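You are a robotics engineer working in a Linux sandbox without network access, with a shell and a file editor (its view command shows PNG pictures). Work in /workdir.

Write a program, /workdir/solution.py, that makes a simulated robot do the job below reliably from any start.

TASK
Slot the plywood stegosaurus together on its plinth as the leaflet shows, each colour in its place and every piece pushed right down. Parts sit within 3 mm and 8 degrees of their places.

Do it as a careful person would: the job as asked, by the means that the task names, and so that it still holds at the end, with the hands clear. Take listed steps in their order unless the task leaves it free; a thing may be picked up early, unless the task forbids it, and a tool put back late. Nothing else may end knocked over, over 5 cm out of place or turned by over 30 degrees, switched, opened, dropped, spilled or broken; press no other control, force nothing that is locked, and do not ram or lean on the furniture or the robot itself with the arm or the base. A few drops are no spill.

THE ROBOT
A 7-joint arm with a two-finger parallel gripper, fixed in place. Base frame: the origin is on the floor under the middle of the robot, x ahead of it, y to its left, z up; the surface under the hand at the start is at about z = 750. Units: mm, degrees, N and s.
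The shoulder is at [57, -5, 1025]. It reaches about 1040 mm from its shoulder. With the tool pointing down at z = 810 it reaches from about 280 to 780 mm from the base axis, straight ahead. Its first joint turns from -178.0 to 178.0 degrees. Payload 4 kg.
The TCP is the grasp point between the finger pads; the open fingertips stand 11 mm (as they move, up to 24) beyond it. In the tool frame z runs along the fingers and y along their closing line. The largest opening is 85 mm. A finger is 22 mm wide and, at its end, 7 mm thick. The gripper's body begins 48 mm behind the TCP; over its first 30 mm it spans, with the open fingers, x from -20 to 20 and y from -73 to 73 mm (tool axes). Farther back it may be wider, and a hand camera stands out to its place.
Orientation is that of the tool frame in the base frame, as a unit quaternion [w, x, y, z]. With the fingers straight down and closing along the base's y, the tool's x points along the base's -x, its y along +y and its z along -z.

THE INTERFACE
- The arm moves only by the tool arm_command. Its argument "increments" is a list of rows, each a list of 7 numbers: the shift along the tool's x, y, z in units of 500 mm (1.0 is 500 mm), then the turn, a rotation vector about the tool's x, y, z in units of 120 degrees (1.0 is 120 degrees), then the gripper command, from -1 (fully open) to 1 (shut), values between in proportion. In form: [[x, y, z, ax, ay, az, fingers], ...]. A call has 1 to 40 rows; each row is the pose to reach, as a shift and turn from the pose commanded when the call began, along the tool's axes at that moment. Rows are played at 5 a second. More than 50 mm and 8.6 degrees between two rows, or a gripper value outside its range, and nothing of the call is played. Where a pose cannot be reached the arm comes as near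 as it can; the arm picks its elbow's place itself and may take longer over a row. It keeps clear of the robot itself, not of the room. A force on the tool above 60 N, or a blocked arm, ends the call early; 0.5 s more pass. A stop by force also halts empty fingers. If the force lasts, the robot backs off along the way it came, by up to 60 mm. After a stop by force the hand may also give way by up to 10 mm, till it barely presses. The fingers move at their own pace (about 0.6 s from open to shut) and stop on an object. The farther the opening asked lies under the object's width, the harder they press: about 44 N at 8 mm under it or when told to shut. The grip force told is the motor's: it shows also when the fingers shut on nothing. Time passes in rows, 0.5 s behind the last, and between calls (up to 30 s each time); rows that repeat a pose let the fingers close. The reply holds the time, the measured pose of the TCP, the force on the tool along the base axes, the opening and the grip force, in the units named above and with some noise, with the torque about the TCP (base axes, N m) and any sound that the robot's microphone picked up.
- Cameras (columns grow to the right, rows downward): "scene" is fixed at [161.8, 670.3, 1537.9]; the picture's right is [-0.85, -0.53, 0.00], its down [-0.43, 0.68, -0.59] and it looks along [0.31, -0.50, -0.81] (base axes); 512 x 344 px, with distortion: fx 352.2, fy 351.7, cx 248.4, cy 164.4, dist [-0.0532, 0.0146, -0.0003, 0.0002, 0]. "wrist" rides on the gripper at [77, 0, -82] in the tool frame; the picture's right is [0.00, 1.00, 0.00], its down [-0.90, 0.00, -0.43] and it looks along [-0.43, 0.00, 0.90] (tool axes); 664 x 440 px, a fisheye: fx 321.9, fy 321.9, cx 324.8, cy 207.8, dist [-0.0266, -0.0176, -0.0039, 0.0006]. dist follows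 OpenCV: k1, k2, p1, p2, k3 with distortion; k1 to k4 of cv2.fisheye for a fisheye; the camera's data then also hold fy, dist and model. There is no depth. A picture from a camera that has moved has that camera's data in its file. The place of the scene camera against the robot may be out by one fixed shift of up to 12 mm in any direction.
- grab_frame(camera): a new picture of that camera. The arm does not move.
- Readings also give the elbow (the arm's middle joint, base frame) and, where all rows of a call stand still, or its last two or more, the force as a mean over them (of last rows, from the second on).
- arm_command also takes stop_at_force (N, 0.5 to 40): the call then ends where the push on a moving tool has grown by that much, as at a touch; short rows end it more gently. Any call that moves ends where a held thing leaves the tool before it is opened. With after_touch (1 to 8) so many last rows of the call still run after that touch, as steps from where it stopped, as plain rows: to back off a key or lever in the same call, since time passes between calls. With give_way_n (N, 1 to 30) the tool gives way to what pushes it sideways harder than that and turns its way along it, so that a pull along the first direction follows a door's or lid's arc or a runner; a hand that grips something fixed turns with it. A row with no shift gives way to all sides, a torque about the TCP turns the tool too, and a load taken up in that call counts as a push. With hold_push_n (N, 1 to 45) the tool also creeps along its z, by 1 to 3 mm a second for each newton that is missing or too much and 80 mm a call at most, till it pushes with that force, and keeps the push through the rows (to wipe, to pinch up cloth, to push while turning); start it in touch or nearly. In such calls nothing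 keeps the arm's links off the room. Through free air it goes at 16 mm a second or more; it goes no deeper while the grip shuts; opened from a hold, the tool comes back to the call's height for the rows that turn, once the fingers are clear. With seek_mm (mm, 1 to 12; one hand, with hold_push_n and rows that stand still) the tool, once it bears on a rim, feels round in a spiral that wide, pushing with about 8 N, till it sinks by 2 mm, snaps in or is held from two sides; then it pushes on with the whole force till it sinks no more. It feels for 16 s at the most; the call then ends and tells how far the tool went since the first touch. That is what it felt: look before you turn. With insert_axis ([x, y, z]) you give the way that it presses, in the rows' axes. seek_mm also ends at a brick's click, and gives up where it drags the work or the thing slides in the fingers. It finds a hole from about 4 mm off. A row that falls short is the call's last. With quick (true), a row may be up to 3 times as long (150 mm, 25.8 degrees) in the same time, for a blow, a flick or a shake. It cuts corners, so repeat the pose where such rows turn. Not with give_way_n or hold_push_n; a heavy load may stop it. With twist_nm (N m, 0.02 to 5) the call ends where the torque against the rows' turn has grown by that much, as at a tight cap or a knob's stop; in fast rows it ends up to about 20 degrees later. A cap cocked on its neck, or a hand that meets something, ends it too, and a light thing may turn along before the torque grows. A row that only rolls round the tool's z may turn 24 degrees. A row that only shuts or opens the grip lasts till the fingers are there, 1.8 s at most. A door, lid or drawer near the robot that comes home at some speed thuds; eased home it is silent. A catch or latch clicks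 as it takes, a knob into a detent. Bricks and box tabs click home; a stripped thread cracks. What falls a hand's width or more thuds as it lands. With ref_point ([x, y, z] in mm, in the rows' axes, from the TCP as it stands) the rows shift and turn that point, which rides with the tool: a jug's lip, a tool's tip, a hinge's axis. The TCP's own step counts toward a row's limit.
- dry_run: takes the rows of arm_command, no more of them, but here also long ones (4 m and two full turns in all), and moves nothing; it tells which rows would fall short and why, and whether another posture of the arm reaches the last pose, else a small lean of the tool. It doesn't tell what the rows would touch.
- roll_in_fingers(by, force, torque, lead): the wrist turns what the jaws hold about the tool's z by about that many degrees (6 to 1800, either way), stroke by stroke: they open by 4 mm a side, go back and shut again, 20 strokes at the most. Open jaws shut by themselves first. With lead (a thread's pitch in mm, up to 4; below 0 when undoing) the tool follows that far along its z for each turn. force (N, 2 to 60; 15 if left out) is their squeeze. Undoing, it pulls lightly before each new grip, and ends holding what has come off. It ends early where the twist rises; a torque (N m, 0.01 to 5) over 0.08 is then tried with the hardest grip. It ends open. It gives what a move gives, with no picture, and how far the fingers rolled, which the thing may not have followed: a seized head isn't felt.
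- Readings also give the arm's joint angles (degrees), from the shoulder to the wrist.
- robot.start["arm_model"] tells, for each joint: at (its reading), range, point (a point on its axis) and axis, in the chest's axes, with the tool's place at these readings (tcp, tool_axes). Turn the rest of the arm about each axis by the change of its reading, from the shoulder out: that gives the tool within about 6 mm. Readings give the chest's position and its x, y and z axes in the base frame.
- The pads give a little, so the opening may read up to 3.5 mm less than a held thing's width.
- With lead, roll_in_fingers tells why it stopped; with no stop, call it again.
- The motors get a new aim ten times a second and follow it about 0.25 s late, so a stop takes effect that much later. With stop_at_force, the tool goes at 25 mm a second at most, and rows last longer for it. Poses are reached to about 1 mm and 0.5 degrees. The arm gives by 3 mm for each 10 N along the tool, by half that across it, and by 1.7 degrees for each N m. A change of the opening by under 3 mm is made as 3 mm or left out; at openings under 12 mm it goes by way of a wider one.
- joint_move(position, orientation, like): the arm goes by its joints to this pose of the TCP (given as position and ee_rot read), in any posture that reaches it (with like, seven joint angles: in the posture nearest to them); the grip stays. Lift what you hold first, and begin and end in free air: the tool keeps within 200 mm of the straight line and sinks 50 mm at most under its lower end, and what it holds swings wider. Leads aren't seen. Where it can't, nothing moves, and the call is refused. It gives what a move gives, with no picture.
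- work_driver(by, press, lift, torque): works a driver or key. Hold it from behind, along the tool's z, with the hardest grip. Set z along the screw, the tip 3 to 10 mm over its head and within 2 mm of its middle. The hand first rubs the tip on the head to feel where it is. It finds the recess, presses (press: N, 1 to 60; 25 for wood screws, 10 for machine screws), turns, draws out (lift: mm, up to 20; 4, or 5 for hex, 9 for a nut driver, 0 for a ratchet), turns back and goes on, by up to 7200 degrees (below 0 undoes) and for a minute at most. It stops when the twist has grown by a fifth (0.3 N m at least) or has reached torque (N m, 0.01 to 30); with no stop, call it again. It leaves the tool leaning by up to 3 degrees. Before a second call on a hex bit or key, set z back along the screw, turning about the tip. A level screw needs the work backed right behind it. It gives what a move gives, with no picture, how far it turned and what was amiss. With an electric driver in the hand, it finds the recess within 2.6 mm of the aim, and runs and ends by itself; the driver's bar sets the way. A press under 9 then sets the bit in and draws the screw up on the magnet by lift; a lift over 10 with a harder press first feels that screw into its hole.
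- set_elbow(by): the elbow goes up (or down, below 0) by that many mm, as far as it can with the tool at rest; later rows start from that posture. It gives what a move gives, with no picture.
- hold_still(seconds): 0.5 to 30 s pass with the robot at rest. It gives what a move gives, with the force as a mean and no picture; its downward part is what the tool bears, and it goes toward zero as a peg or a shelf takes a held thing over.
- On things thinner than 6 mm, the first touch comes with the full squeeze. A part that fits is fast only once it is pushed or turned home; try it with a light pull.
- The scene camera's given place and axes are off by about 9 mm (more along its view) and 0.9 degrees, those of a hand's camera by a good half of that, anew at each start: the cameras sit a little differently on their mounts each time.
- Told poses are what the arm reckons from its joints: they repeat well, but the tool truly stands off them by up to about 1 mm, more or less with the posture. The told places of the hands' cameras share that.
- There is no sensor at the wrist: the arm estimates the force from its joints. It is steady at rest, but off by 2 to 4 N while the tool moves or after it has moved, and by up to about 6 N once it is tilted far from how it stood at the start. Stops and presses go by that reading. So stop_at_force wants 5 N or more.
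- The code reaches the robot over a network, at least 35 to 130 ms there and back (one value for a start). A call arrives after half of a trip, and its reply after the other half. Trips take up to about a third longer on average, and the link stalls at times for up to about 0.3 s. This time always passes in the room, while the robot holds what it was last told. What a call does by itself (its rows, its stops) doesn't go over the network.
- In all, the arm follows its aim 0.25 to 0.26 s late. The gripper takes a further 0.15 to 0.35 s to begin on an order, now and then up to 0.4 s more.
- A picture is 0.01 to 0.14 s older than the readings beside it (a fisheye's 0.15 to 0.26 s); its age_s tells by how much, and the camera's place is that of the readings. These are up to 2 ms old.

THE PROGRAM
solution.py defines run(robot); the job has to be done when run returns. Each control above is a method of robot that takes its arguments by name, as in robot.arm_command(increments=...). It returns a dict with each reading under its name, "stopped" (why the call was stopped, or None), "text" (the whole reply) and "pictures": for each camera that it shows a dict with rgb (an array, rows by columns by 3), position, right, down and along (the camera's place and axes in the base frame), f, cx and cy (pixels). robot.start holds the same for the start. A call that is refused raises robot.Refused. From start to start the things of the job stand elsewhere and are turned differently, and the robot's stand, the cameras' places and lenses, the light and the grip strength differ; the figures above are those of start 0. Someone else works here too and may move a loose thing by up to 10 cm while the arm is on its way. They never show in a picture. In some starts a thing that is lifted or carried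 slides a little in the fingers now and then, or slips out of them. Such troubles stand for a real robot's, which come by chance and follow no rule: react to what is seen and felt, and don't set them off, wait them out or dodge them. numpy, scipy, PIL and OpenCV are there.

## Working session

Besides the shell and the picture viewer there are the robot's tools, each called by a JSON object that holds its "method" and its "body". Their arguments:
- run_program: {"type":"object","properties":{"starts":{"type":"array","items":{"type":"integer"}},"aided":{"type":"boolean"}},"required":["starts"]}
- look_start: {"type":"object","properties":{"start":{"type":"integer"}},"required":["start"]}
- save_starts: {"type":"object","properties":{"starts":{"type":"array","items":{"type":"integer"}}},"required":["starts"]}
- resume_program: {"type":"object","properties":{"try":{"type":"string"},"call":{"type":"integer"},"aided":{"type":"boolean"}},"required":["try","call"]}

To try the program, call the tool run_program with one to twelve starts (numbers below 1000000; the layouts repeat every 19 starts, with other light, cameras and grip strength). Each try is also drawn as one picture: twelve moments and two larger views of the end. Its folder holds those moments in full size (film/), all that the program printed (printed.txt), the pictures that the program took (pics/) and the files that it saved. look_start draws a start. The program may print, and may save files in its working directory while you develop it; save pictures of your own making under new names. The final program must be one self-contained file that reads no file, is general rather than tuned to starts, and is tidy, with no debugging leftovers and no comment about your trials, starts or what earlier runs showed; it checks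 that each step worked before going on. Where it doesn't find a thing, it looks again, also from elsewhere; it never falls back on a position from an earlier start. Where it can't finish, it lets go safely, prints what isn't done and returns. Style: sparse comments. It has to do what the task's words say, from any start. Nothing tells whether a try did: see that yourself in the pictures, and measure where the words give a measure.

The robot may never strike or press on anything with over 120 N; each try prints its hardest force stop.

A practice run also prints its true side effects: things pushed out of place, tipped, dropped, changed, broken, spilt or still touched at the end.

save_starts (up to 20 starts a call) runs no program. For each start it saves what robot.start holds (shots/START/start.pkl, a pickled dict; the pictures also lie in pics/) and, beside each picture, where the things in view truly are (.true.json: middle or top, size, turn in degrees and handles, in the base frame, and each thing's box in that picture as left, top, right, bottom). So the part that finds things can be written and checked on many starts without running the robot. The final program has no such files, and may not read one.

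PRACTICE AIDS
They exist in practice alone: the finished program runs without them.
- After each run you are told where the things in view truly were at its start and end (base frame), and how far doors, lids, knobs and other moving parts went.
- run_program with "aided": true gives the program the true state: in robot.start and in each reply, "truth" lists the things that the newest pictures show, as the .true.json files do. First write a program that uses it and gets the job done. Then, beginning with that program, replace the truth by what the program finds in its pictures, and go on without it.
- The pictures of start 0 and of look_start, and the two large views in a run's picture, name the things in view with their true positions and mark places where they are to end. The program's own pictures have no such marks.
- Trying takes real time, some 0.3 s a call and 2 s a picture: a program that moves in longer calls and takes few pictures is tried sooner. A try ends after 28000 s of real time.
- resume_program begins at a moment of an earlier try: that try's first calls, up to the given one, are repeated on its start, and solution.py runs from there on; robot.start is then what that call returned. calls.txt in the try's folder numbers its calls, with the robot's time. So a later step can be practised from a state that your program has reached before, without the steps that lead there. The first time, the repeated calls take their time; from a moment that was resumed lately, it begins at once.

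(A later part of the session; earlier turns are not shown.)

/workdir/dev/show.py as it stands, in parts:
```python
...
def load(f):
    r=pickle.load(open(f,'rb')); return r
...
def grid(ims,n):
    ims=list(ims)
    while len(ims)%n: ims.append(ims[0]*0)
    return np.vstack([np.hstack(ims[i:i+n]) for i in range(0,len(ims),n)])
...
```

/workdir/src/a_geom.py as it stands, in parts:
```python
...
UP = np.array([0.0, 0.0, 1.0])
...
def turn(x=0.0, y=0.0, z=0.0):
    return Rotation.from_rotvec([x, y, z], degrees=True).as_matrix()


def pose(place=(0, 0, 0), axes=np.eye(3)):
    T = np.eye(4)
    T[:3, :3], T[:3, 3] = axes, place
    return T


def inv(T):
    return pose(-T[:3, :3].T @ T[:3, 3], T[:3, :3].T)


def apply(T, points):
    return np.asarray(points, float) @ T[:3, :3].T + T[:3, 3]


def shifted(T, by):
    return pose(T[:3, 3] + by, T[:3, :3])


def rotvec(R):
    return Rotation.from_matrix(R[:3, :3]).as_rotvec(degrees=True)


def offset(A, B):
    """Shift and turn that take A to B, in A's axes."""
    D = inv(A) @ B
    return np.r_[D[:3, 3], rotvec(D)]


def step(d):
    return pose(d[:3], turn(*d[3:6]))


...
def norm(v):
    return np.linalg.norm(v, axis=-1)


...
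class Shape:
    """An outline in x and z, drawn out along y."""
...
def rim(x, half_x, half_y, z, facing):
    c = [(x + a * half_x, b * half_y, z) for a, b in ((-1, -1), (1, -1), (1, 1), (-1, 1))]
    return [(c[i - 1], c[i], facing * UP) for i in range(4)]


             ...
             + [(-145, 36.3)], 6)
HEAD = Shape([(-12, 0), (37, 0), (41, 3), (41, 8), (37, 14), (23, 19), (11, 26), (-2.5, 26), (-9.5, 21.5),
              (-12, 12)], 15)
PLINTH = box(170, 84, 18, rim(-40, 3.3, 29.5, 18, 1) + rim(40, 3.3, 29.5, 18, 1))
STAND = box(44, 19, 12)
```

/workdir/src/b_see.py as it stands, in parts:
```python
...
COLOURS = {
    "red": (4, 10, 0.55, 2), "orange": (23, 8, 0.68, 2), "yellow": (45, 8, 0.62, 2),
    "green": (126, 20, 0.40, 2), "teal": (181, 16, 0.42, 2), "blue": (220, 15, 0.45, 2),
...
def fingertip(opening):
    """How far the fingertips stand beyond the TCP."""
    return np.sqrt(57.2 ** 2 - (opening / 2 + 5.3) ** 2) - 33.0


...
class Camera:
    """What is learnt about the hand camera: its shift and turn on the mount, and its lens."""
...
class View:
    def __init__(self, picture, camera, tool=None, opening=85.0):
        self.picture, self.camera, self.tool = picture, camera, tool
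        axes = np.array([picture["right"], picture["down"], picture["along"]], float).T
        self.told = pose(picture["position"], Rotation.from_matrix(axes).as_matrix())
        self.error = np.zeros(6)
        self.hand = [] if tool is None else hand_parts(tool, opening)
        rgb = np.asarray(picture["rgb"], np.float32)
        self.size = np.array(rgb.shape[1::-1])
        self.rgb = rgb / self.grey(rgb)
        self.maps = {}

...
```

View /workdir/v/a.png

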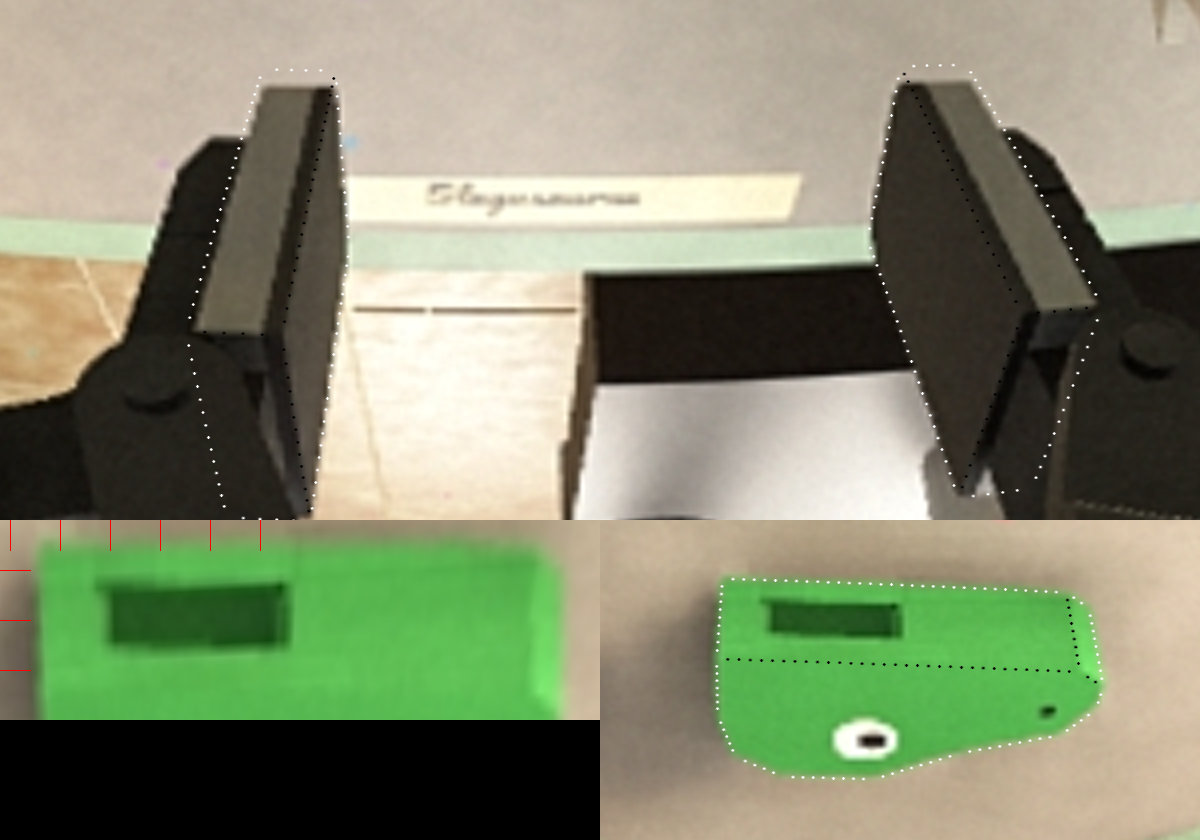

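```bash
cd /workdir; python3 - <<'EOF'
s=open('src/a_geom.py').read()
i=s.index("HEAD = Shape");j=s.index("PLINTH =")
s=s[:i]+"""HEAD = Shape([(-15, 0), (34, 0), (38, 3), (38, 8), (34, 14), (20, 19), (8, 26), (-5.5, 26), (-12.5, 21.5),
              (-15, 12)], 15, rim(0, 8.3, 3.3, 0, -1))
"""+s[j:]
open('src/a_geom.py','w').write(s)
s=open('src/b_see.py').read()
s=s.replace("np.sqrt(57.2 ** 2 - (opening / 2 + 5.3) ** 2) - 33.0","np.sqrt(57.15 ** 2 - (opening / 2 - 6) ** 2) - 32.9")
s=s.replace('"orange": (23, 8, 0.68, 2), "yellow": (45, 8, 0.62, 2)','"orange": (24, 10, 0.62, 2), "yellow": (51, 13, 0.58, 2)')
open('src/b_see.py','w').write(s)
EOF
cat > src/c_arm.py <<'EOF'


# ---------------------------------------------------------------- moving

DOWN = np.diag([-1.0, 1.0, -1.0])


class Trouble(Exception):
    """A step did not go as planned; the caller looks again and decides."""


class Kinematics:
    def __init__(self, start):
        model = start["arm_model"]
        self.chest = pose(start["chest position"], np.array(start["chest axes"], float).T)
        self.zero, self.limits = np.array(model["at"]), np.array(model["range"])
        self.points, self.axes = np.array(model["point"]), np.array(model["axis"])
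        self.axes /= norm(self.axes)[:, None]
        self.tool = pose(model["tcp"], Rotation.from_matrix(np.array(model["tool_axes"]).T).as_matrix())
        self.shoulder = apply(self.chest, [*self.points[0, :2], self.points[1, 2]])
        self.hand_length = norm(self.points[5] - model["tcp"])
        self.span = norm(self.points[3] - self.points[1]) + norm(self.points[5] - self.points[3])

    def forward(self, q):
        T, points, axes = self.chest, [], []
        turns = Rotation.from_rotvec(self.axes * (q - self.zero)[:, None], degrees=True).as_matrix()
        for p, a, R in zip(self.points, self.axes, turns):
            points.append(apply(T, p))
            axes.append(T[:3, :3] @ a)
            T = T @ pose(p - R @ p, R)
        return T @ self.tool, np.array(points), np.array(axes)

    def spare_reach(self, T):
        return self.span - norm(T[:3, 3] - self.hand_length * T[:3, 2] - self.shoulder)

    def posture(self, T):
        """Joint angles for the pose with the elbow up, or None."""
        if self.spare_reach(T) < 8:
            return None
        wrist = T[:3, 3] - self.hand_length * T[:3, 2] - self.shoulder
        swing = np.degrees(np.arctan2(wrist[1], wrist[0]))
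        roll = np.degrees(np.arctan2(-T[0, 1], T[1, 1]))
        q = np.array([swing, 35, 0, 80, 0, 65, (roll - swing) % 360 - 180])
        free = [0, 1, 3, 4, 5, 6]
        for _ in range(40):
            now, points, axes = self.forward(q)
            miss = np.r_[(T[:3, 3] - now[:3, 3]) / 300, np.radians(rotvec(T[:3, :3] @ now[:3, :3].T))]
            if norm(miss) < 2e-3:
                q = (q + 180) % 360 - 180
                return q if (q > self.limits[:, 0] + 6).all() and (q < self.limits[:, 1] - 6).all() else None
            J = np.hstack([np.cross(axes, now[:3, 3] - points) / 300, axes]).T[:, free]
            d = np.degrees(np.linalg.solve(J.T @ J + 1e-4 * np.eye(6), J.T @ miss))
            q[free] += d * min(1, 20 / np.abs(d).max())
        return None


class Arm:
    def __init__(self, robot):
        self.robot, self.kin, self.camera = robot, Kinematics(robot.start), Camera()
        self.fingers = -1.0
        self.take(robot.start)

    def take(self, reply):
        w, x, y, z = reply["ee_rot"]
        self.T = pose(reply["position"], Rotation.from_quat([x, y, z, w]).as_matrix())
        self.force = np.array(reply["contact_force"], float)
        self.opening, self.joints = reply["opening"], np.array(reply["joint angles"], float)
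        self.stopped = reply["stopped"]
        log("   ", self.T[:3, 3].round(1), self.force, self.opening, reply["finger_force"], reply["time_s"], reply["stopped"], [l for l in reply["text"].split("\n") if l.split(":")[0] not in KNOWN])

    def play(self, steps, **options):
        rows = [[float(v) for v in (*(s[:3] / 500), *(s[3:] / 120), self.fingers)] for s in steps]
        self.take(self.robot.arm_command(increments=rows, **options))

    def go(self, T, pace=35.0, rest=0, **options):
        """Straight to the pose, by about pace mm a row."""
        d = offset(self.T, T)
        count = int(np.ceil(max(norm(d[:3]) / pace, norm(d[3:]) / 6.5, 1)))
        share = np.arange(1, count + 1) / count
        if count > 3:
            speed = np.r_[0.4, np.ones(count - 1), 0.4]
            share = np.cumsum(speed) / speed.sum()
        if len(share) + rest > 40:
            self.go(self.T @ step(d / 2), pace, **options)
            return self.stopped or self.go(T, pace, rest, **options)
        self.play([d * s for s in share] + [d] * rest, **options)

    def settle(self, T, within=0.15):
        for _ in range(4):
            d = offset(self.T, T)
            if norm(d[:3]) < within and norm(d[3:]) < 0.25:
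                break
            self.go(T)

    def swing(self, T):
        x, y, z, w = Rotation.from_matrix(T[:3, :3]).as_quat()
        self.take(self.robot.joint_move(position=T[:3, 3].tolist(), orientation=[float(v) for v in (w, x, y, z)],
                                        like=self.kin.posture(T).tolist()))

    def set_fingers(self, opening):
        self.fingers = 1 - 2 * opening / 85
        self.play([np.zeros(6)] * 2)

    def look(self):
        picture = self.robot.grab_frame(camera="wrist")["pictures"]["wrist"]
        view = View(picture, self.camera, self.T, self.opening)
        keep(view)
        return view
EOF
cat > dev/hooks.py <<'EOF'
import pickle
np.set_printoptions(suppress=True, linewidth=200, precision=2)
KNOWN = ["time_s","position","ee_rot","contact_force","torque","opening","finger_force","joint angles","elbow","chest position","chest axes","joints allow a turn about the tool's z of"]
def log(*a): print(*a)
_n = [0]
def keep(view):
    _n[0] += 1
    print("    view", _n[0])
    pickle.dump(dict(pictures=dict(wrist=view.picture), tool=view.tool, opening=view.opening, mount=view.camera.mount), open(f"view{_n[0]}.pkl", "wb"))
EOF
sed -i 's/self.picture, self.camera, self.tool = picture, camera, tool/self.picture, self.camera, self.tool, self.opening = picture, camera, tool, opening/' src/b_see.py
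cat src/*.py dev/hooks.py > solution.py; cat >> solution.py <<'EOF'
def run(robot):
    arm = Arm(robot)
    arm.camera.mount = step(np.r_[-12.18,4.05,-3.12,-.55,.36,.02])
    P = pose((520, 245, 759), turn(z=90))
    def truth(p):
        T = robot.grab_frame(camera="wrist")["truth"]
        print("TRUTH", [(t['name'], t['centre'], t['yaw'], t['tilt'], t['foot_top_z']) for t in T if abs(t['centre'][0] - 520) < 20 and abs(t['centre'][1] - 245) < 180 and t['foot_top_z'][0] > 759.5])
    def S(x, y, a): return pose((x, y, 759), turn(z=a))
    def G(x, z, a=0): return pose((x, 0, z + 24), turn(z=a) @ DOWN)
    across = lambda x, z: P @ pose((x, 0, z), turn(z=-90))
    z0 = 4
    jobs = [("leg", S(480, 435, 0), G(0, 44, 180), across(-40, z0), 14), ("leg", S(480, 490, 0), G(0, 44, 180), across(40, z0), 14),
            ("body", S(625, 255, 90), G(-5, 20, 180), P @ pose((0, 0, z0 + 44)), 28),
            ("yellow", S(480, 0, 0), G(0, 35, 180), across(60, z0 + 62), 31), ("orange", S(580, 55, 0), G(0, 38, 180), across(20, z0 + 62), 34),
            ("tail", S(475, 110, 0), G(0, 26, 180), across(-131, z0 + 58), 22),
            ("blue", S(580, 460, 90), G(0, 24, 180), P @ pose((20, 0, z0 + 106)), 20),
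            ("head", pose((385, 537, 759), turn(z=-29)) @ pose((-11.5, 0, 0)), G(3, 4, 180), P @ pose((134, 0, z0 + 66)), 14)]
    for name, src, g, dst, depth in jobs:
        print("=====", name)
        T = src @ g
        via = shifted(T, [0, 0, 980 - T[2, 3]]); via[:2, 3] = (via[:2, 3] + [500, 245]) / 2
        arm.swing(via); arm.set_fingers(22 if name != 'head' else 40)
        arm.go(shifted(T, UP * 55)); arm.look(); arm.settle(shifted(T, UP * 55)); arm.go(T); arm.settle(T); arm.set_fingers(0); arm.look()
        g = inv(src) @ arm.T; g[1, 3] = 0
        arm.go(shifted(T, UP * 60), 15)
        T = dst @ g
        via = shifted(T, [0, 0, depth + 40]); arm.go(pose((arm.T[:3, 3] + via[:3, 3]) / 2 * [1, 1, 0] + UP * max(via[2, 3], 930), arm.T[:3, :3])); arm.go(via)
        arm.go(shifted(T, UP * (depth + 6))); arm.settle(shifted(T, UP * (depth + 6))); arm.look()
        print("insert, nominal z", T[2, 3])
        arm.go(shifted(T, UP * -8), 3, stop_at_force=5); arm.play([np.zeros(6)] * 3)
        print("left", offset(T, arm.T)); arm.look()
        if name not in ("tail", "head"):
            arm.play([np.zeros(6)] * 8, hold_push_n=15); print("left", offset(T, arm.T))
            arm.play([np.zeros(6)] * 8, hold_push_n=1); print("left", offset(T, arm.T))
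        arm.set_fingers(20 if name != 'head' else 35)
        arm.go(shifted(arm.T, UP * 50), 15); arm.look(); truth(T)
        arm.go(shifted(arm.T, UP * (990 - arm.T[2, 3])))
EOF
```

```text
(no output)
```

{"method": "run_program", "body": {"starts": [0], "aided": true}}

```text
start 0: the program ran to its end; ended at 308 s after 268 calls; force stops 0; side effects: none; picture: runs/007_start0/film.png
truly, at the start (base frame, mm): leg piece middle [480.0, 435.0, 795.0], turned 0.0 degrees; leg piece middle [480.0, 490.0, 795.0], turned 0.0 degrees; dinosaur body middle [625.0, 242.0, 785.0], turned -90.0 degrees; rib piece middle [480.0, 0.0, 787.0], turned 0.0 degrees; rib piece middle [580.0, 55.0, 791.0], turned 0.0 degrees; rib piece middle [480.0, -55.0, 791.0], turned 0.0 degrees; rib piece middle [480.0, 55.0, 787.0], turned 0.0 degrees; back plate middle [480.0, 545.0, 780.0], turned 0.0 degrees; back plate middle [580.0, 460.0, 785.0], turned -90.0 degrees; back plate middle [580.0, -20.0, 785.0], turned -90.0 degrees; back plate middle [580.0, 540.0, 780.0], turned -90.0 degrees; dinosaur head middle [385.0, 537.0, 772.0], turned -29.0 degrees; tail piece middle [475.0, 110.0, 786.0], turned 0.0 degrees; dinosaur plinth middle [520.0, 245.0, 768.0], turned -90.0 degrees; dinosaur board middle [480.0, 245.0, 760.0], turned -90.0 degrees; dinosaur leaflet middle [802.0, 199.0, 883.0], turned -93.0 degrees
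truly, at the end (base frame, mm): leg piece middle [521.0, 205.0, 801.0], turned 0.0 degrees; leg piece middle [521.0, 288.0, 801.0], turned 0.0 degrees; dinosaur body middle [521.0, 240.0, 844.0], turned -90.0 degrees; rib piece middle [521.0, 315.0, 852.0], turned 0.0 degrees; rib piece middle [521.0, 276.0, 862.0], turned 0.0 degrees; rib piece middle [480.0, -55.0, 791.0], turned 0.0 degrees; rib piece middle [480.0, 55.0, 787.0], turned 0.0 degrees; back plate middle [480.0, 545.0, 780.0], turned 0.0 degrees; back plate middle [521.0, 284.0, 899.0], turned -90.0 degrees; back plate middle [580.0, -20.0, 785.0], turned -90.0 degrees; back plate middle [580.0, 540.0, 780.0], turned -90.0 degrees; dinosaur head middle [527.0, 408.0, 772.0], turned -96.0 degrees; tail piece middle [521.0, 125.0, 877.0], turned 0.0 degrees; dinosaur plinth middle [521.0, 245.0, 768.0], turned -90.0 degrees; dinosaur board middle [480.0, 245.0, 760.0], turned -90.0 degrees; dinosaur leaflet middle [802.0, 199.0, 883.0], turned -93.0 degrees
iece', [520.0, 114.0, 850.0], 0.0, 0, [823.0, 877.0])]
    [518.9 264.7 990. ] [ 0.1 -0.5 -0.5] 20.0 0.0 266.4 None []
===== head
    [438.5 392.9 979.8] [ 2.5 -0.7 -1. ] 20.0 0.0 273.9 None []
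    [438.4 393.1 979.9] [ 2.5 -0.7 -1. ] 40.0 0.1 275.3 None ['mean force: [2.57, -0.74, -0.98]']
    [377.9 541.2 841.7] [ 1.5 -0.6  0.6] 40.0 0.2 277.5 None []
    view 36
    [377.9 540.9 842.4] [ 1.4 -0.3  0.7] 40.0 0.1 278.5 None []
    [377.1 542.1 842.4] [ 2.  -0.2  0.1] 40.0 0.0 279.2 None []
    [377.5 540.8 841.8] [ 1.6  0.  -0.6] 40.0 0.1 280.0 None []
    [377.4 540.7 841.7] [ 1.7  0.1 -0.2] 40.0 0.1 280.9 None []
    [378.1 540.9 787.5] [ 0.7 -0.3  0.7] 40.0 0.2 281.9 None []
    [377.3 541.5 786.3] [ 1.5 -0.6  0.6] 40.0 0.1 282.6 None []
    [377.7 541.  787.8] [ 1.8 -0.3  0.7] 40.0 0.1 283.4 None []
    [377.6 540.9 787.1] [1.4 0.2 0.3] 40.0 0.1 284.2 None []
    [377.6 540.9 786.9] [1.  0.6 1. ] 40.0 0.0 285.1 None []
    [377.6 540.8 786.8] [0.8 0.8 1. ] 14.8 43.6 286.6 None ['mean force: [0.87, 0.68, 1.03]']
    view 37
    [377.5 541.  847.1] [ 2.7 -0.1 -1.3] 14.8 43.9 288.7 None []
    [449.  461.5 929.5] [ 2.1 -0.7 -0.8] 14.8 43.8 290.5 None []
    [520.5 382.7 910.5] [ 0.7 -2.1 -0.5] 14.8 43.4 295.1 None []
    [519.5 381.4 877.3] [ 2.6 -0.4 -1.5] 14.8 44.0 296.0 None []
    [519.9 382.9 876.3] [ 2.3 -0.6 -1. ] 14.8 44.0 296.9 None []
    [520.5 382.  877.7] [ 2.3 -0.3 -0.6] 14.8 43.8 297.6 None []
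    [519.9 382.8 876.4] [ 1.9 -0.5 -0.4] 14.8 43.9 298.4 None []
    [520.4 382.1 877.6] [ 1.1 -1.1 -0.5] 14.8 44.2 299.2 None []
    view 38
insert, nominal z 856.8
    [519.3 382.8 849.3] [1.4 0.6 2.4] 14.8 43.6 302.2 None []
    [519.3 382.7 849.3] [1.5 0.5 2.4] 14.8 43.9 303.4 None ['mean force: [1.42, 0.52, 2.37]']
left [ 0.49 -0.72  7.5  -0.13  0.16  0.2 ]
    view 39
    [520.  381.7 848.3] [ 1.6 -1.5 -0.3] 34.9 0.1 304.9 None ['mean force: [1.48, -0.7, 0.78]']
    [519.6 382.4 898.8] [ 1.  -0.4 -1.8] 34.9 0.1 306.5 None []
    view 40
TRUTH [('leg piece', [521.0, 205.0, 801.0], 0.0, 0, [765.0, 837.0]), ('leg piece', [521.0, 288.0, 801.0], 0.0, 5, [765.0, 837.0]), ('dinosaur body', [521.0, 240.0, 844.0], -90.0, 9, [794.0, 893.0]), ('rib piece', [521.0, 315.0, 852.0], 0.0, 9, [824.0, 880.0]), ('rib piece', [521.0, 276.0, 862.0], 0.0, 10, [830.0, 894.0]), ('back plate', [521.0, 284.0, 899.0], -90.0, 14, [870.0, 929.0]), ('tail piece', [521.0, 125.0, 877.0], 0.0, 9, [849.0, 904.0])]
    [519.6 382.3 989.5] [ 2.2 -1.1 -0.2] 34.9 0.0 308.1 None []
```

```bash
cd /workdir; awk '/=====/{print} /insert, nom/{p=1} p{print} /TRUTH/{p=0}' runs/007_start0/printed.txt | grep -v view | cut -c1-420 | sed 's/mean force/mf/' | head -84; sed -n 1,22p runs/007_start0/printed.txt | cut -c1-150
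```

```text
===== leg
insert, nominal z 831.3
    [520.1 205.3 843.7] [ 1.7 -0.1 -1.2] 6.0 42.8 34.2 stopped in row 6: the force on the tool changed by as much as was asked; the commanded pose now lies on the row's line, as far along as the tool got ["stopped in row 6: the force on the tool changed by as much as was asked; the commanded pose now lies on the row's line, as far along as the tool got"]
    [520.2 205.4 843.8] [ 1.8  0.  -1.3] 6.0 43.6 35.4 None ['mf: [1.75, -0.06, -1.25]']
left [  0.35  -0.3  -12.5    0.11  -0.11  -0.  ]
    [520.4 205.  832.8] [-2.7 -2.2 15.5] 6.0 43.3 37.8 None ['mf: [-1.73, -1.63, 9.78]']
left [ 0.51  0.01 -1.5   0.11  0.    0.  ]
    [520.2 204.9 832.9] [ 0.1 -0.8  1.3] 6.0 43.0 40.0 None ['mf: [0.03, -0.79, 2.44]']
left [ 0.31  0.11 -1.6   0.11  0.    0.  ]
    [520.3 205.  831.9] [ 1.1 -1.4 -1.4] 20.0 0.0 41.2 None ['mf: [0.79, -1.23, -0.77]']
    [520.1 205.  882.9] [ 0.8 -0.6 -1. ] 20.0 0.0 42.8 None []
TRUTH [('leg piece', [521.0, 205.0, 801.0], 0.0, 0, [765.0, 837.0])]
===== leg
insert, nominal z 830.8
    [520.7 284.9 832.5] [ 2.3 -1.  -1.4] 6.0 42.9 71.1 stopped in row 10: the force on the tool changed by as much as was asked; the commanded pose now lies on the row's line, as far along as the tool got ["stopped in row 10: the force on the tool changed by as much as was asked; the commanded pose now lies on the row's line, as far along as the tool got"]
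    [520.7 285.  832.5] [ 2.3 -1.1 -1.1] 6.0 43.0 72.3 None ['mf: [2.23, -1.11, -1.09]']
left [ 0.4   0.01 -1.7  -0.23 -0.11 -0.  ]
    [521.  285.  832.4] [-2.5 -4.1 13.8] 6.0 43.1 74.6 None ['mf: [-2.07, -3.84, 13.45]']
left [ 0.7   0.01 -1.6   0.   -0.11 -0.  ]
    [521.  285.1 832.5] [ 1.4 -1.9  1.1] 6.0 43.3 76.8 None ['mf: [0.88, -2.14, 2.6]']
left [ 0.7  -0.09 -1.7   0.   -0.23 -0.  ]
    [521.1 285.5 831.2] [ 1.7 -0.8 -1.6] 20.0 0.1 78.2 None ['mf: [1.64, -1.11, -0.8]']
    [520.9 285.  881.6] [ 0.9 -0.2 -0.8] 20.0 0.1 79.8 None []
TRUTH [('leg piece', [521.0, 205.0, 801.0], 0.0, 0, [765.0, 837.0]), ('leg piece', [521.0, 285.0, 801.0], 0.0, 0, [765.0, 837.0])]
===== body
insert, nominal z 851.8
    [519.7 239.4 853.9] [1.8 0.6 0.1] 6.0 42.1 110.6 stopped in row 14: the force on the tool changed by as much as was asked; the commanded pose now lies on the row's line, as far along as the tool got ["stopped in row 14: the force on the tool changed by as much as was asked; the commanded pose now lies on the row's line, as far along as the tool got"]
    [519.8 239.4 853.9] [ 1.7  0.6 -0.2] 6.0 42.2 111.8 None ['mf: [1.73, 0.6, -0.14]']
left [-0.7  -0.19 -2.1   0.16 -0.    0.16]
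    [520.5 240.9 853.8] [ 0.6 -0.6 13.1] 6.0 42.8 114.1 None ['mf: [-0.3, -0.47, 13.18]']
left [ 0.8   0.51 -2.   -0.16  0.    0.  ]
    [519.6 239.4 853.8] [1.3 1.2 0.4] 6.0 42.3 116.3 None ['mf: [2.21, 0.91, 2.44]']
left [-0.7  -0.39 -2.    0.16 -0.    0.16]
    [519.6 239.4 853.8] [1.5 1.  0. ] 20.0 0.1 117.7 None ['mf: [1.42, 1.08, 0.13]']
    [520.2 239.5 904.6] [ 1.  -1.9 -0.7] 20.0 0.1 119.3 None []
TRUTH [('leg piece', [520.0, 205.0, 801.0], 0.0, 0, [765.0, 837.0]), ('leg piece', [520.0, 285.0, 801.0], 0.0, 0, [765.0, 837.0]), ('dinosaur body', [520.0, 232.0, 835.0], -90.0, 0, [809.0, 861.0])]
===== yellow
insert, nominal z 883.9
    [520.2 305.  893.1] [ 1.3 -0.9  1.3] 6.0 42.7 150.2 stopped in row 13: the force on the tool changed by as much as was asked; the commanded pose now lies on the row's line, as far along as the tool got ["stopped in row 13: the force on the tool changed by as much as was asked; the commanded pose now lies on the row's line, as far along as the tool got"]
    [520.2 304.7 893.2] [ 1.1 -0.4  1.1] 6.0 43.6 151.4 None ['mf: [1.06, -0.67, 0.96]']
left [ 0.26  0.26 -9.3  -0.12  0.12  0.23]
    [520.6 306.8 891.5] [-1.   1.1 14.5] 6.0 43.2 153.8 None ['mf: [-0.87, 0.77, 12.24]']
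left [ 0.64 -1.83 -7.59  0.23  0.46  0.11]
    [520.1 304.7 892.8] [1.1 0.3 1. ] 6.0 43.4 156.0 None ['mf: [0.87, 0.52, 3.3]']
left [ 0.15  0.26 -8.9  -0.    0.11  0.11]
    [519.9 304.3 892. ] [ 1.8 -1.1 -2. ] 20.0 0.1 157.4 None ['mf: [1.43, -0.58, -1.06]']
    [520.2 304.4 942.1] [ 1.7  0.2 -0.3] 20.0 0.2 159.0 None []
TRUTH [('leg piece', [520.0, 205.0, 801.0], 0.0, 0, [765.0, 837.0]), ('leg piece', [521.0, 285.0, 801.0], 0.0, 0, [765.0, 837.0]), ('dinosaur body', [521.0, 232.0, 835.0], -90.0, 0, [809.0, 861.0]), ('rib piece', [521.0, 305.0, 855.0], 0.0, 0, [827.0, 883.0])]
===== orange
insert, nominal z 886.8
    [521.3 265.3 888.7] [ 1.  -0.5  0.6] 6.0 42.7 187.8 stopped in row 16: the force on the tool changed by as much as was asked; the commanded pose now lies on the row's line, as far along as the tool got ["stopped in row 16: the force on the tool changed by as much as was asked; the commanded pose now lies on the row's line, as far along as the tool got"]
    [521.4 265.3 888.7] [ 1.  -0.5  0.2] 6.0 42.9 189.0 None ['mf: [1.04, -0.51, 0.32]']
left [ 0.61 -0.31 -1.9  -0.11  0.    0.11]
    [522.  266.  888.5] [-1.1 -1.8 13.8] 6.0 42.3 191.4 None ['mf: [-1.12, -1.73, 13.2]']
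left [ 1.21 -1.01 -1.69  0.11  0.23  0.11]
    [521.5 264.9 888.6] [ 1.8 -0.4  1.6] 6.0 42.8 193.6 None ['mf: [1.37, -0.62, 2.8]']
left [ 0.71  0.09 -1.8  -0.11  0.11  0.11]
    [521.5 265.  887.4] [1.2 0.3 0. ] 20.0 0.1 195.2 None ['mf: [1.39, -0.01, 0.73]']
    [521.4 264.6 937.5] [ 1.9  1.6 -0.9] 20.0 0.1 196.8 None []
TRUTH [('leg piece', [521.0, 205.0, 801.0], 0.0, 0, [765.0, 837.0]), ('leg piece', [521.0, 285.0, 801.0], 0.0, 0, [765.0, 837.0]), ('dinosaur body', [521.0, 232.0, 835.0], -90.0, 0, [809.0, 861.0]), ('rib piece', [521.0, 305.0, 855.0], -1.0, 0, [827.0, 883.0]), ('rib piece', [521.0, 265.0, 859.0], 0.0, 0, [827.0, 891.0])]
===== tail
insert, nominal z 871.0
    [521.1 112.6 878.7] [ 0.3 -3.   1.3] 6.0 42.6 222.5 stopped in row 10: the force on the tool changed by as much as was asked; the commanded pose now lies on the row's line, as far along as the tool got ["stopped in row 10: the force on the tool changed by as much as was asked; the commanded pose now lies on the row's line, as far along as the tool got"]
    [520.3 113.4 879. ] [ 1.3 -3.8  1.6] 6.0 42.5 223.7 None ['mf: [1.07, -3.61, 1.56]']
left [-0.19  0.65 -8.   -0.23  0.11  0.11]
    [520.6 114.6 878. ] [ 0.5 -1.9 -0.7] 20.0 0.1 225.2 None ['mf: [0.91, -2.39, -0.08]']
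    [520.5 114.8 928.3] [ 1.  -0.8  0.7] 20.0 0.1 226.8 None []
TRUTH [('leg piece', [521.0, 205.0, 801.0], 0.0, 0, [765.0, 837.0]), ('leg piece', [521.0, 285.0, 801.0], 0.0, 0, [765.0, 837.0]), ('dinosaur body', [521.0, 232.0, 835.0], -90.0, 0, [809.0, 861.0]), ('rib piece', [521.0, 305.0, 855.0], 0.0, 0, [827.0, 883.0]), ('rib piece', [521.0, 265.0, 859.0], 0.0, 0, [827.0, 891.0]), ('tail piece', [520.0, 114.0, 850.0], 0.0, 0, [823.0, 877.0])]
===== blue
insert, nominal z 917.8
    [519.6 265.1 919.4] [ 0.  -0.4  1.2] 6.0 42.6 256.6 stopped in row 12: the force on the tool changed by as much as was asked; the commanded pose now lies on the row's line, as far along as the tool got ["stopped in row 12: the force on the tool changed by as much as was asked; the commanded pose now lies on the row's line, as far along as the tool got"]
    [519.5 265.1 919.4] [ 0.  -0.4  1.2] 6.0 43.1 257.8 None ['mf: [0.03, -0.4, 1.21]']
left [ 0.49 -0.5  -1.6  -0.   -0.32 -0.16]
    [521.  265.9 918.5] [-0.9 -1.  14.2] 6.0 43.2 260.1 None ['mf: [-0.92, -1.05, 12.82]']
left [ 1.29  1.   -0.71 -0.49 -0.16 -0.16]
    [519.6 265.1 919.1] [-0.9 -0.2  1.8] 6.0 42.7 262.3 None ['mf: [-0.63, -0.39, 3.08]']
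left [ 0.49 -0.4  -1.3  -0.   -0.32 -0.16]
    [519.6 265.  918.3] [-1.  -0.4 -0.8] 20.0 0.1 263.7 None ['mf: [-0.92, -0.44, 0.21]']
    [519.1 264.9 968.5] [ 1.3  0.5 -1.4] 20.0 0.1 265.3 None []
TRUTH [('leg piece', [521.0, 205.0, 801.0], 0.0, 0, [765.0, 837.0]), ('leg piece', [521.0, 285.0, 801.0], 0.0, 0, [765.0, 837.0]), ('dinosaur body', [521.0, 232.0, 835.0], -90.0, 0, [809.0, 861.0]), ('rib piece', [521.0, 305.0, 855.0], 0.0, 0, [827.0, 883.0]), ('rib piece', [521.0, 265.0, 859.0], 0.0, 0, [827.0, 891.0]), ('back plate', [521.0, 265.0, 897.0], -89.0, 0, [871.0, 923.0]), ('tail piece', [520.0, 114.0, 85
===== head
insert, nominal z 856.8
    [519.3 382.8 849.3] [1.4 0.6 2.4] 14.8 43.6 302.2 None []
    [519.3 382.7 849.3] [1.5 0.5 2.4] 14.8 43.9 303.4 None ['mf: [1.42, 0.52, 2.37]']
    [ 503.2   31.7 1003.5] [0. 0. 0.] 85.3 0.0 0.0 None []
===== leg
    [489.9 340.2 980.3] [ 0.9  0.3 -0.5] 85.3 0.1 10.4 None []
    [489.9 340.2 980.4] [ 0.2 -0.4 -1. ] 22.0 0.0 12.3 None ['mean force: [0.26, -0.34, -0.98]']
    [480.3 435.  881.5] [ 0.7 -0.5 -0.5] 22.0 0.1 14.1 None []
    view 1
    [480.2 435.  881.6] [ 0.8 -1.3 -1.2] 22.0 0.1 15.0 None []
    [480.1 435.3 882.5] [ 0.5 -1.  -1.5] 22.0 0.0 15.8 None []
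    [480.3 434.7 882.8] [ 1.4 -1.2 -1.4] 22.0 0.1 16.6 None []
    [479.7 435.1 881.4] [ 1.8 -2.1 -0.6] 22.0 0.1 17.4 None []
    [479.9 433.9 826.7] [ 1.7 -0.3 -0.1] 22.0 0.0 18.6 None []
    [479.8 436.2 826.8] [ 1.4 -0.7 -0.4] 22.0 0.1 19.4 None []
    [480.4 435.3 827. ] [ 0.8 -1.4 -0.7] 22.0 0.1 20.2 None []
    [479.9 433.6 827.1] [ 1.8 -1.5 -0.4] 22.0 0.1 21.0 None []
    [480.5 435.2 827.1] [ 2.  -1.9  0. ] 22.0 0.0 21.8 None []
    [479.9 435.7 827.3] [ 2.1 -2.   0.2] 6.0 43.4 23.4 None ['mean force: [2.04, -1.94, 0.34]']
    view 2
    [479.5 434.3 886.8] [ 2.9  0.5 -0.4] 6.0 43.2 25.1 None []
    [500.3 319.5 930.6] [ 0.2  0.4 -0.5] 6.0 43.9 26.7 None []
    [520.6 205.  884.8] [ 1.1 -1.2 -0.5] 6.0 42.9 28.3 None []
    [520.7 205.4 851.4] [ 0.8  0.9 -0.6] 6.0 43.1 29.1 None []
    [519.2 204.7 850.7] [ 1.3  0.9 -0.5] 6.0 42.6 29.9 None []
```

```bash
cd /workdir; cat >> dev/lib.py <<'EOF'
def V(run,n,camera=None):
    d=glob.glob(f'/workdir/runs/{run:03d}_*')[0]
    r=load(f'{d}/view{n}.pkl')
    if camera is None: camera=Camera();camera.mount=r['mount']
    return View(r['pictures']['wrist'],camera,r['tool'],r['opening'])
def bgr(v): return np.ascontiguousarray(v.picture['rgb'][...,::-1])
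EOF
python3 -c "
from dev.lib import *
cv2.imwrite('v/a.png',grid([up(bgr(V(7,n))[130:340,270:440],1.9) for n in (17,18,19,27,28,29,22,23,24,37,38,39)],6))
"
```

```text
(no output)
```

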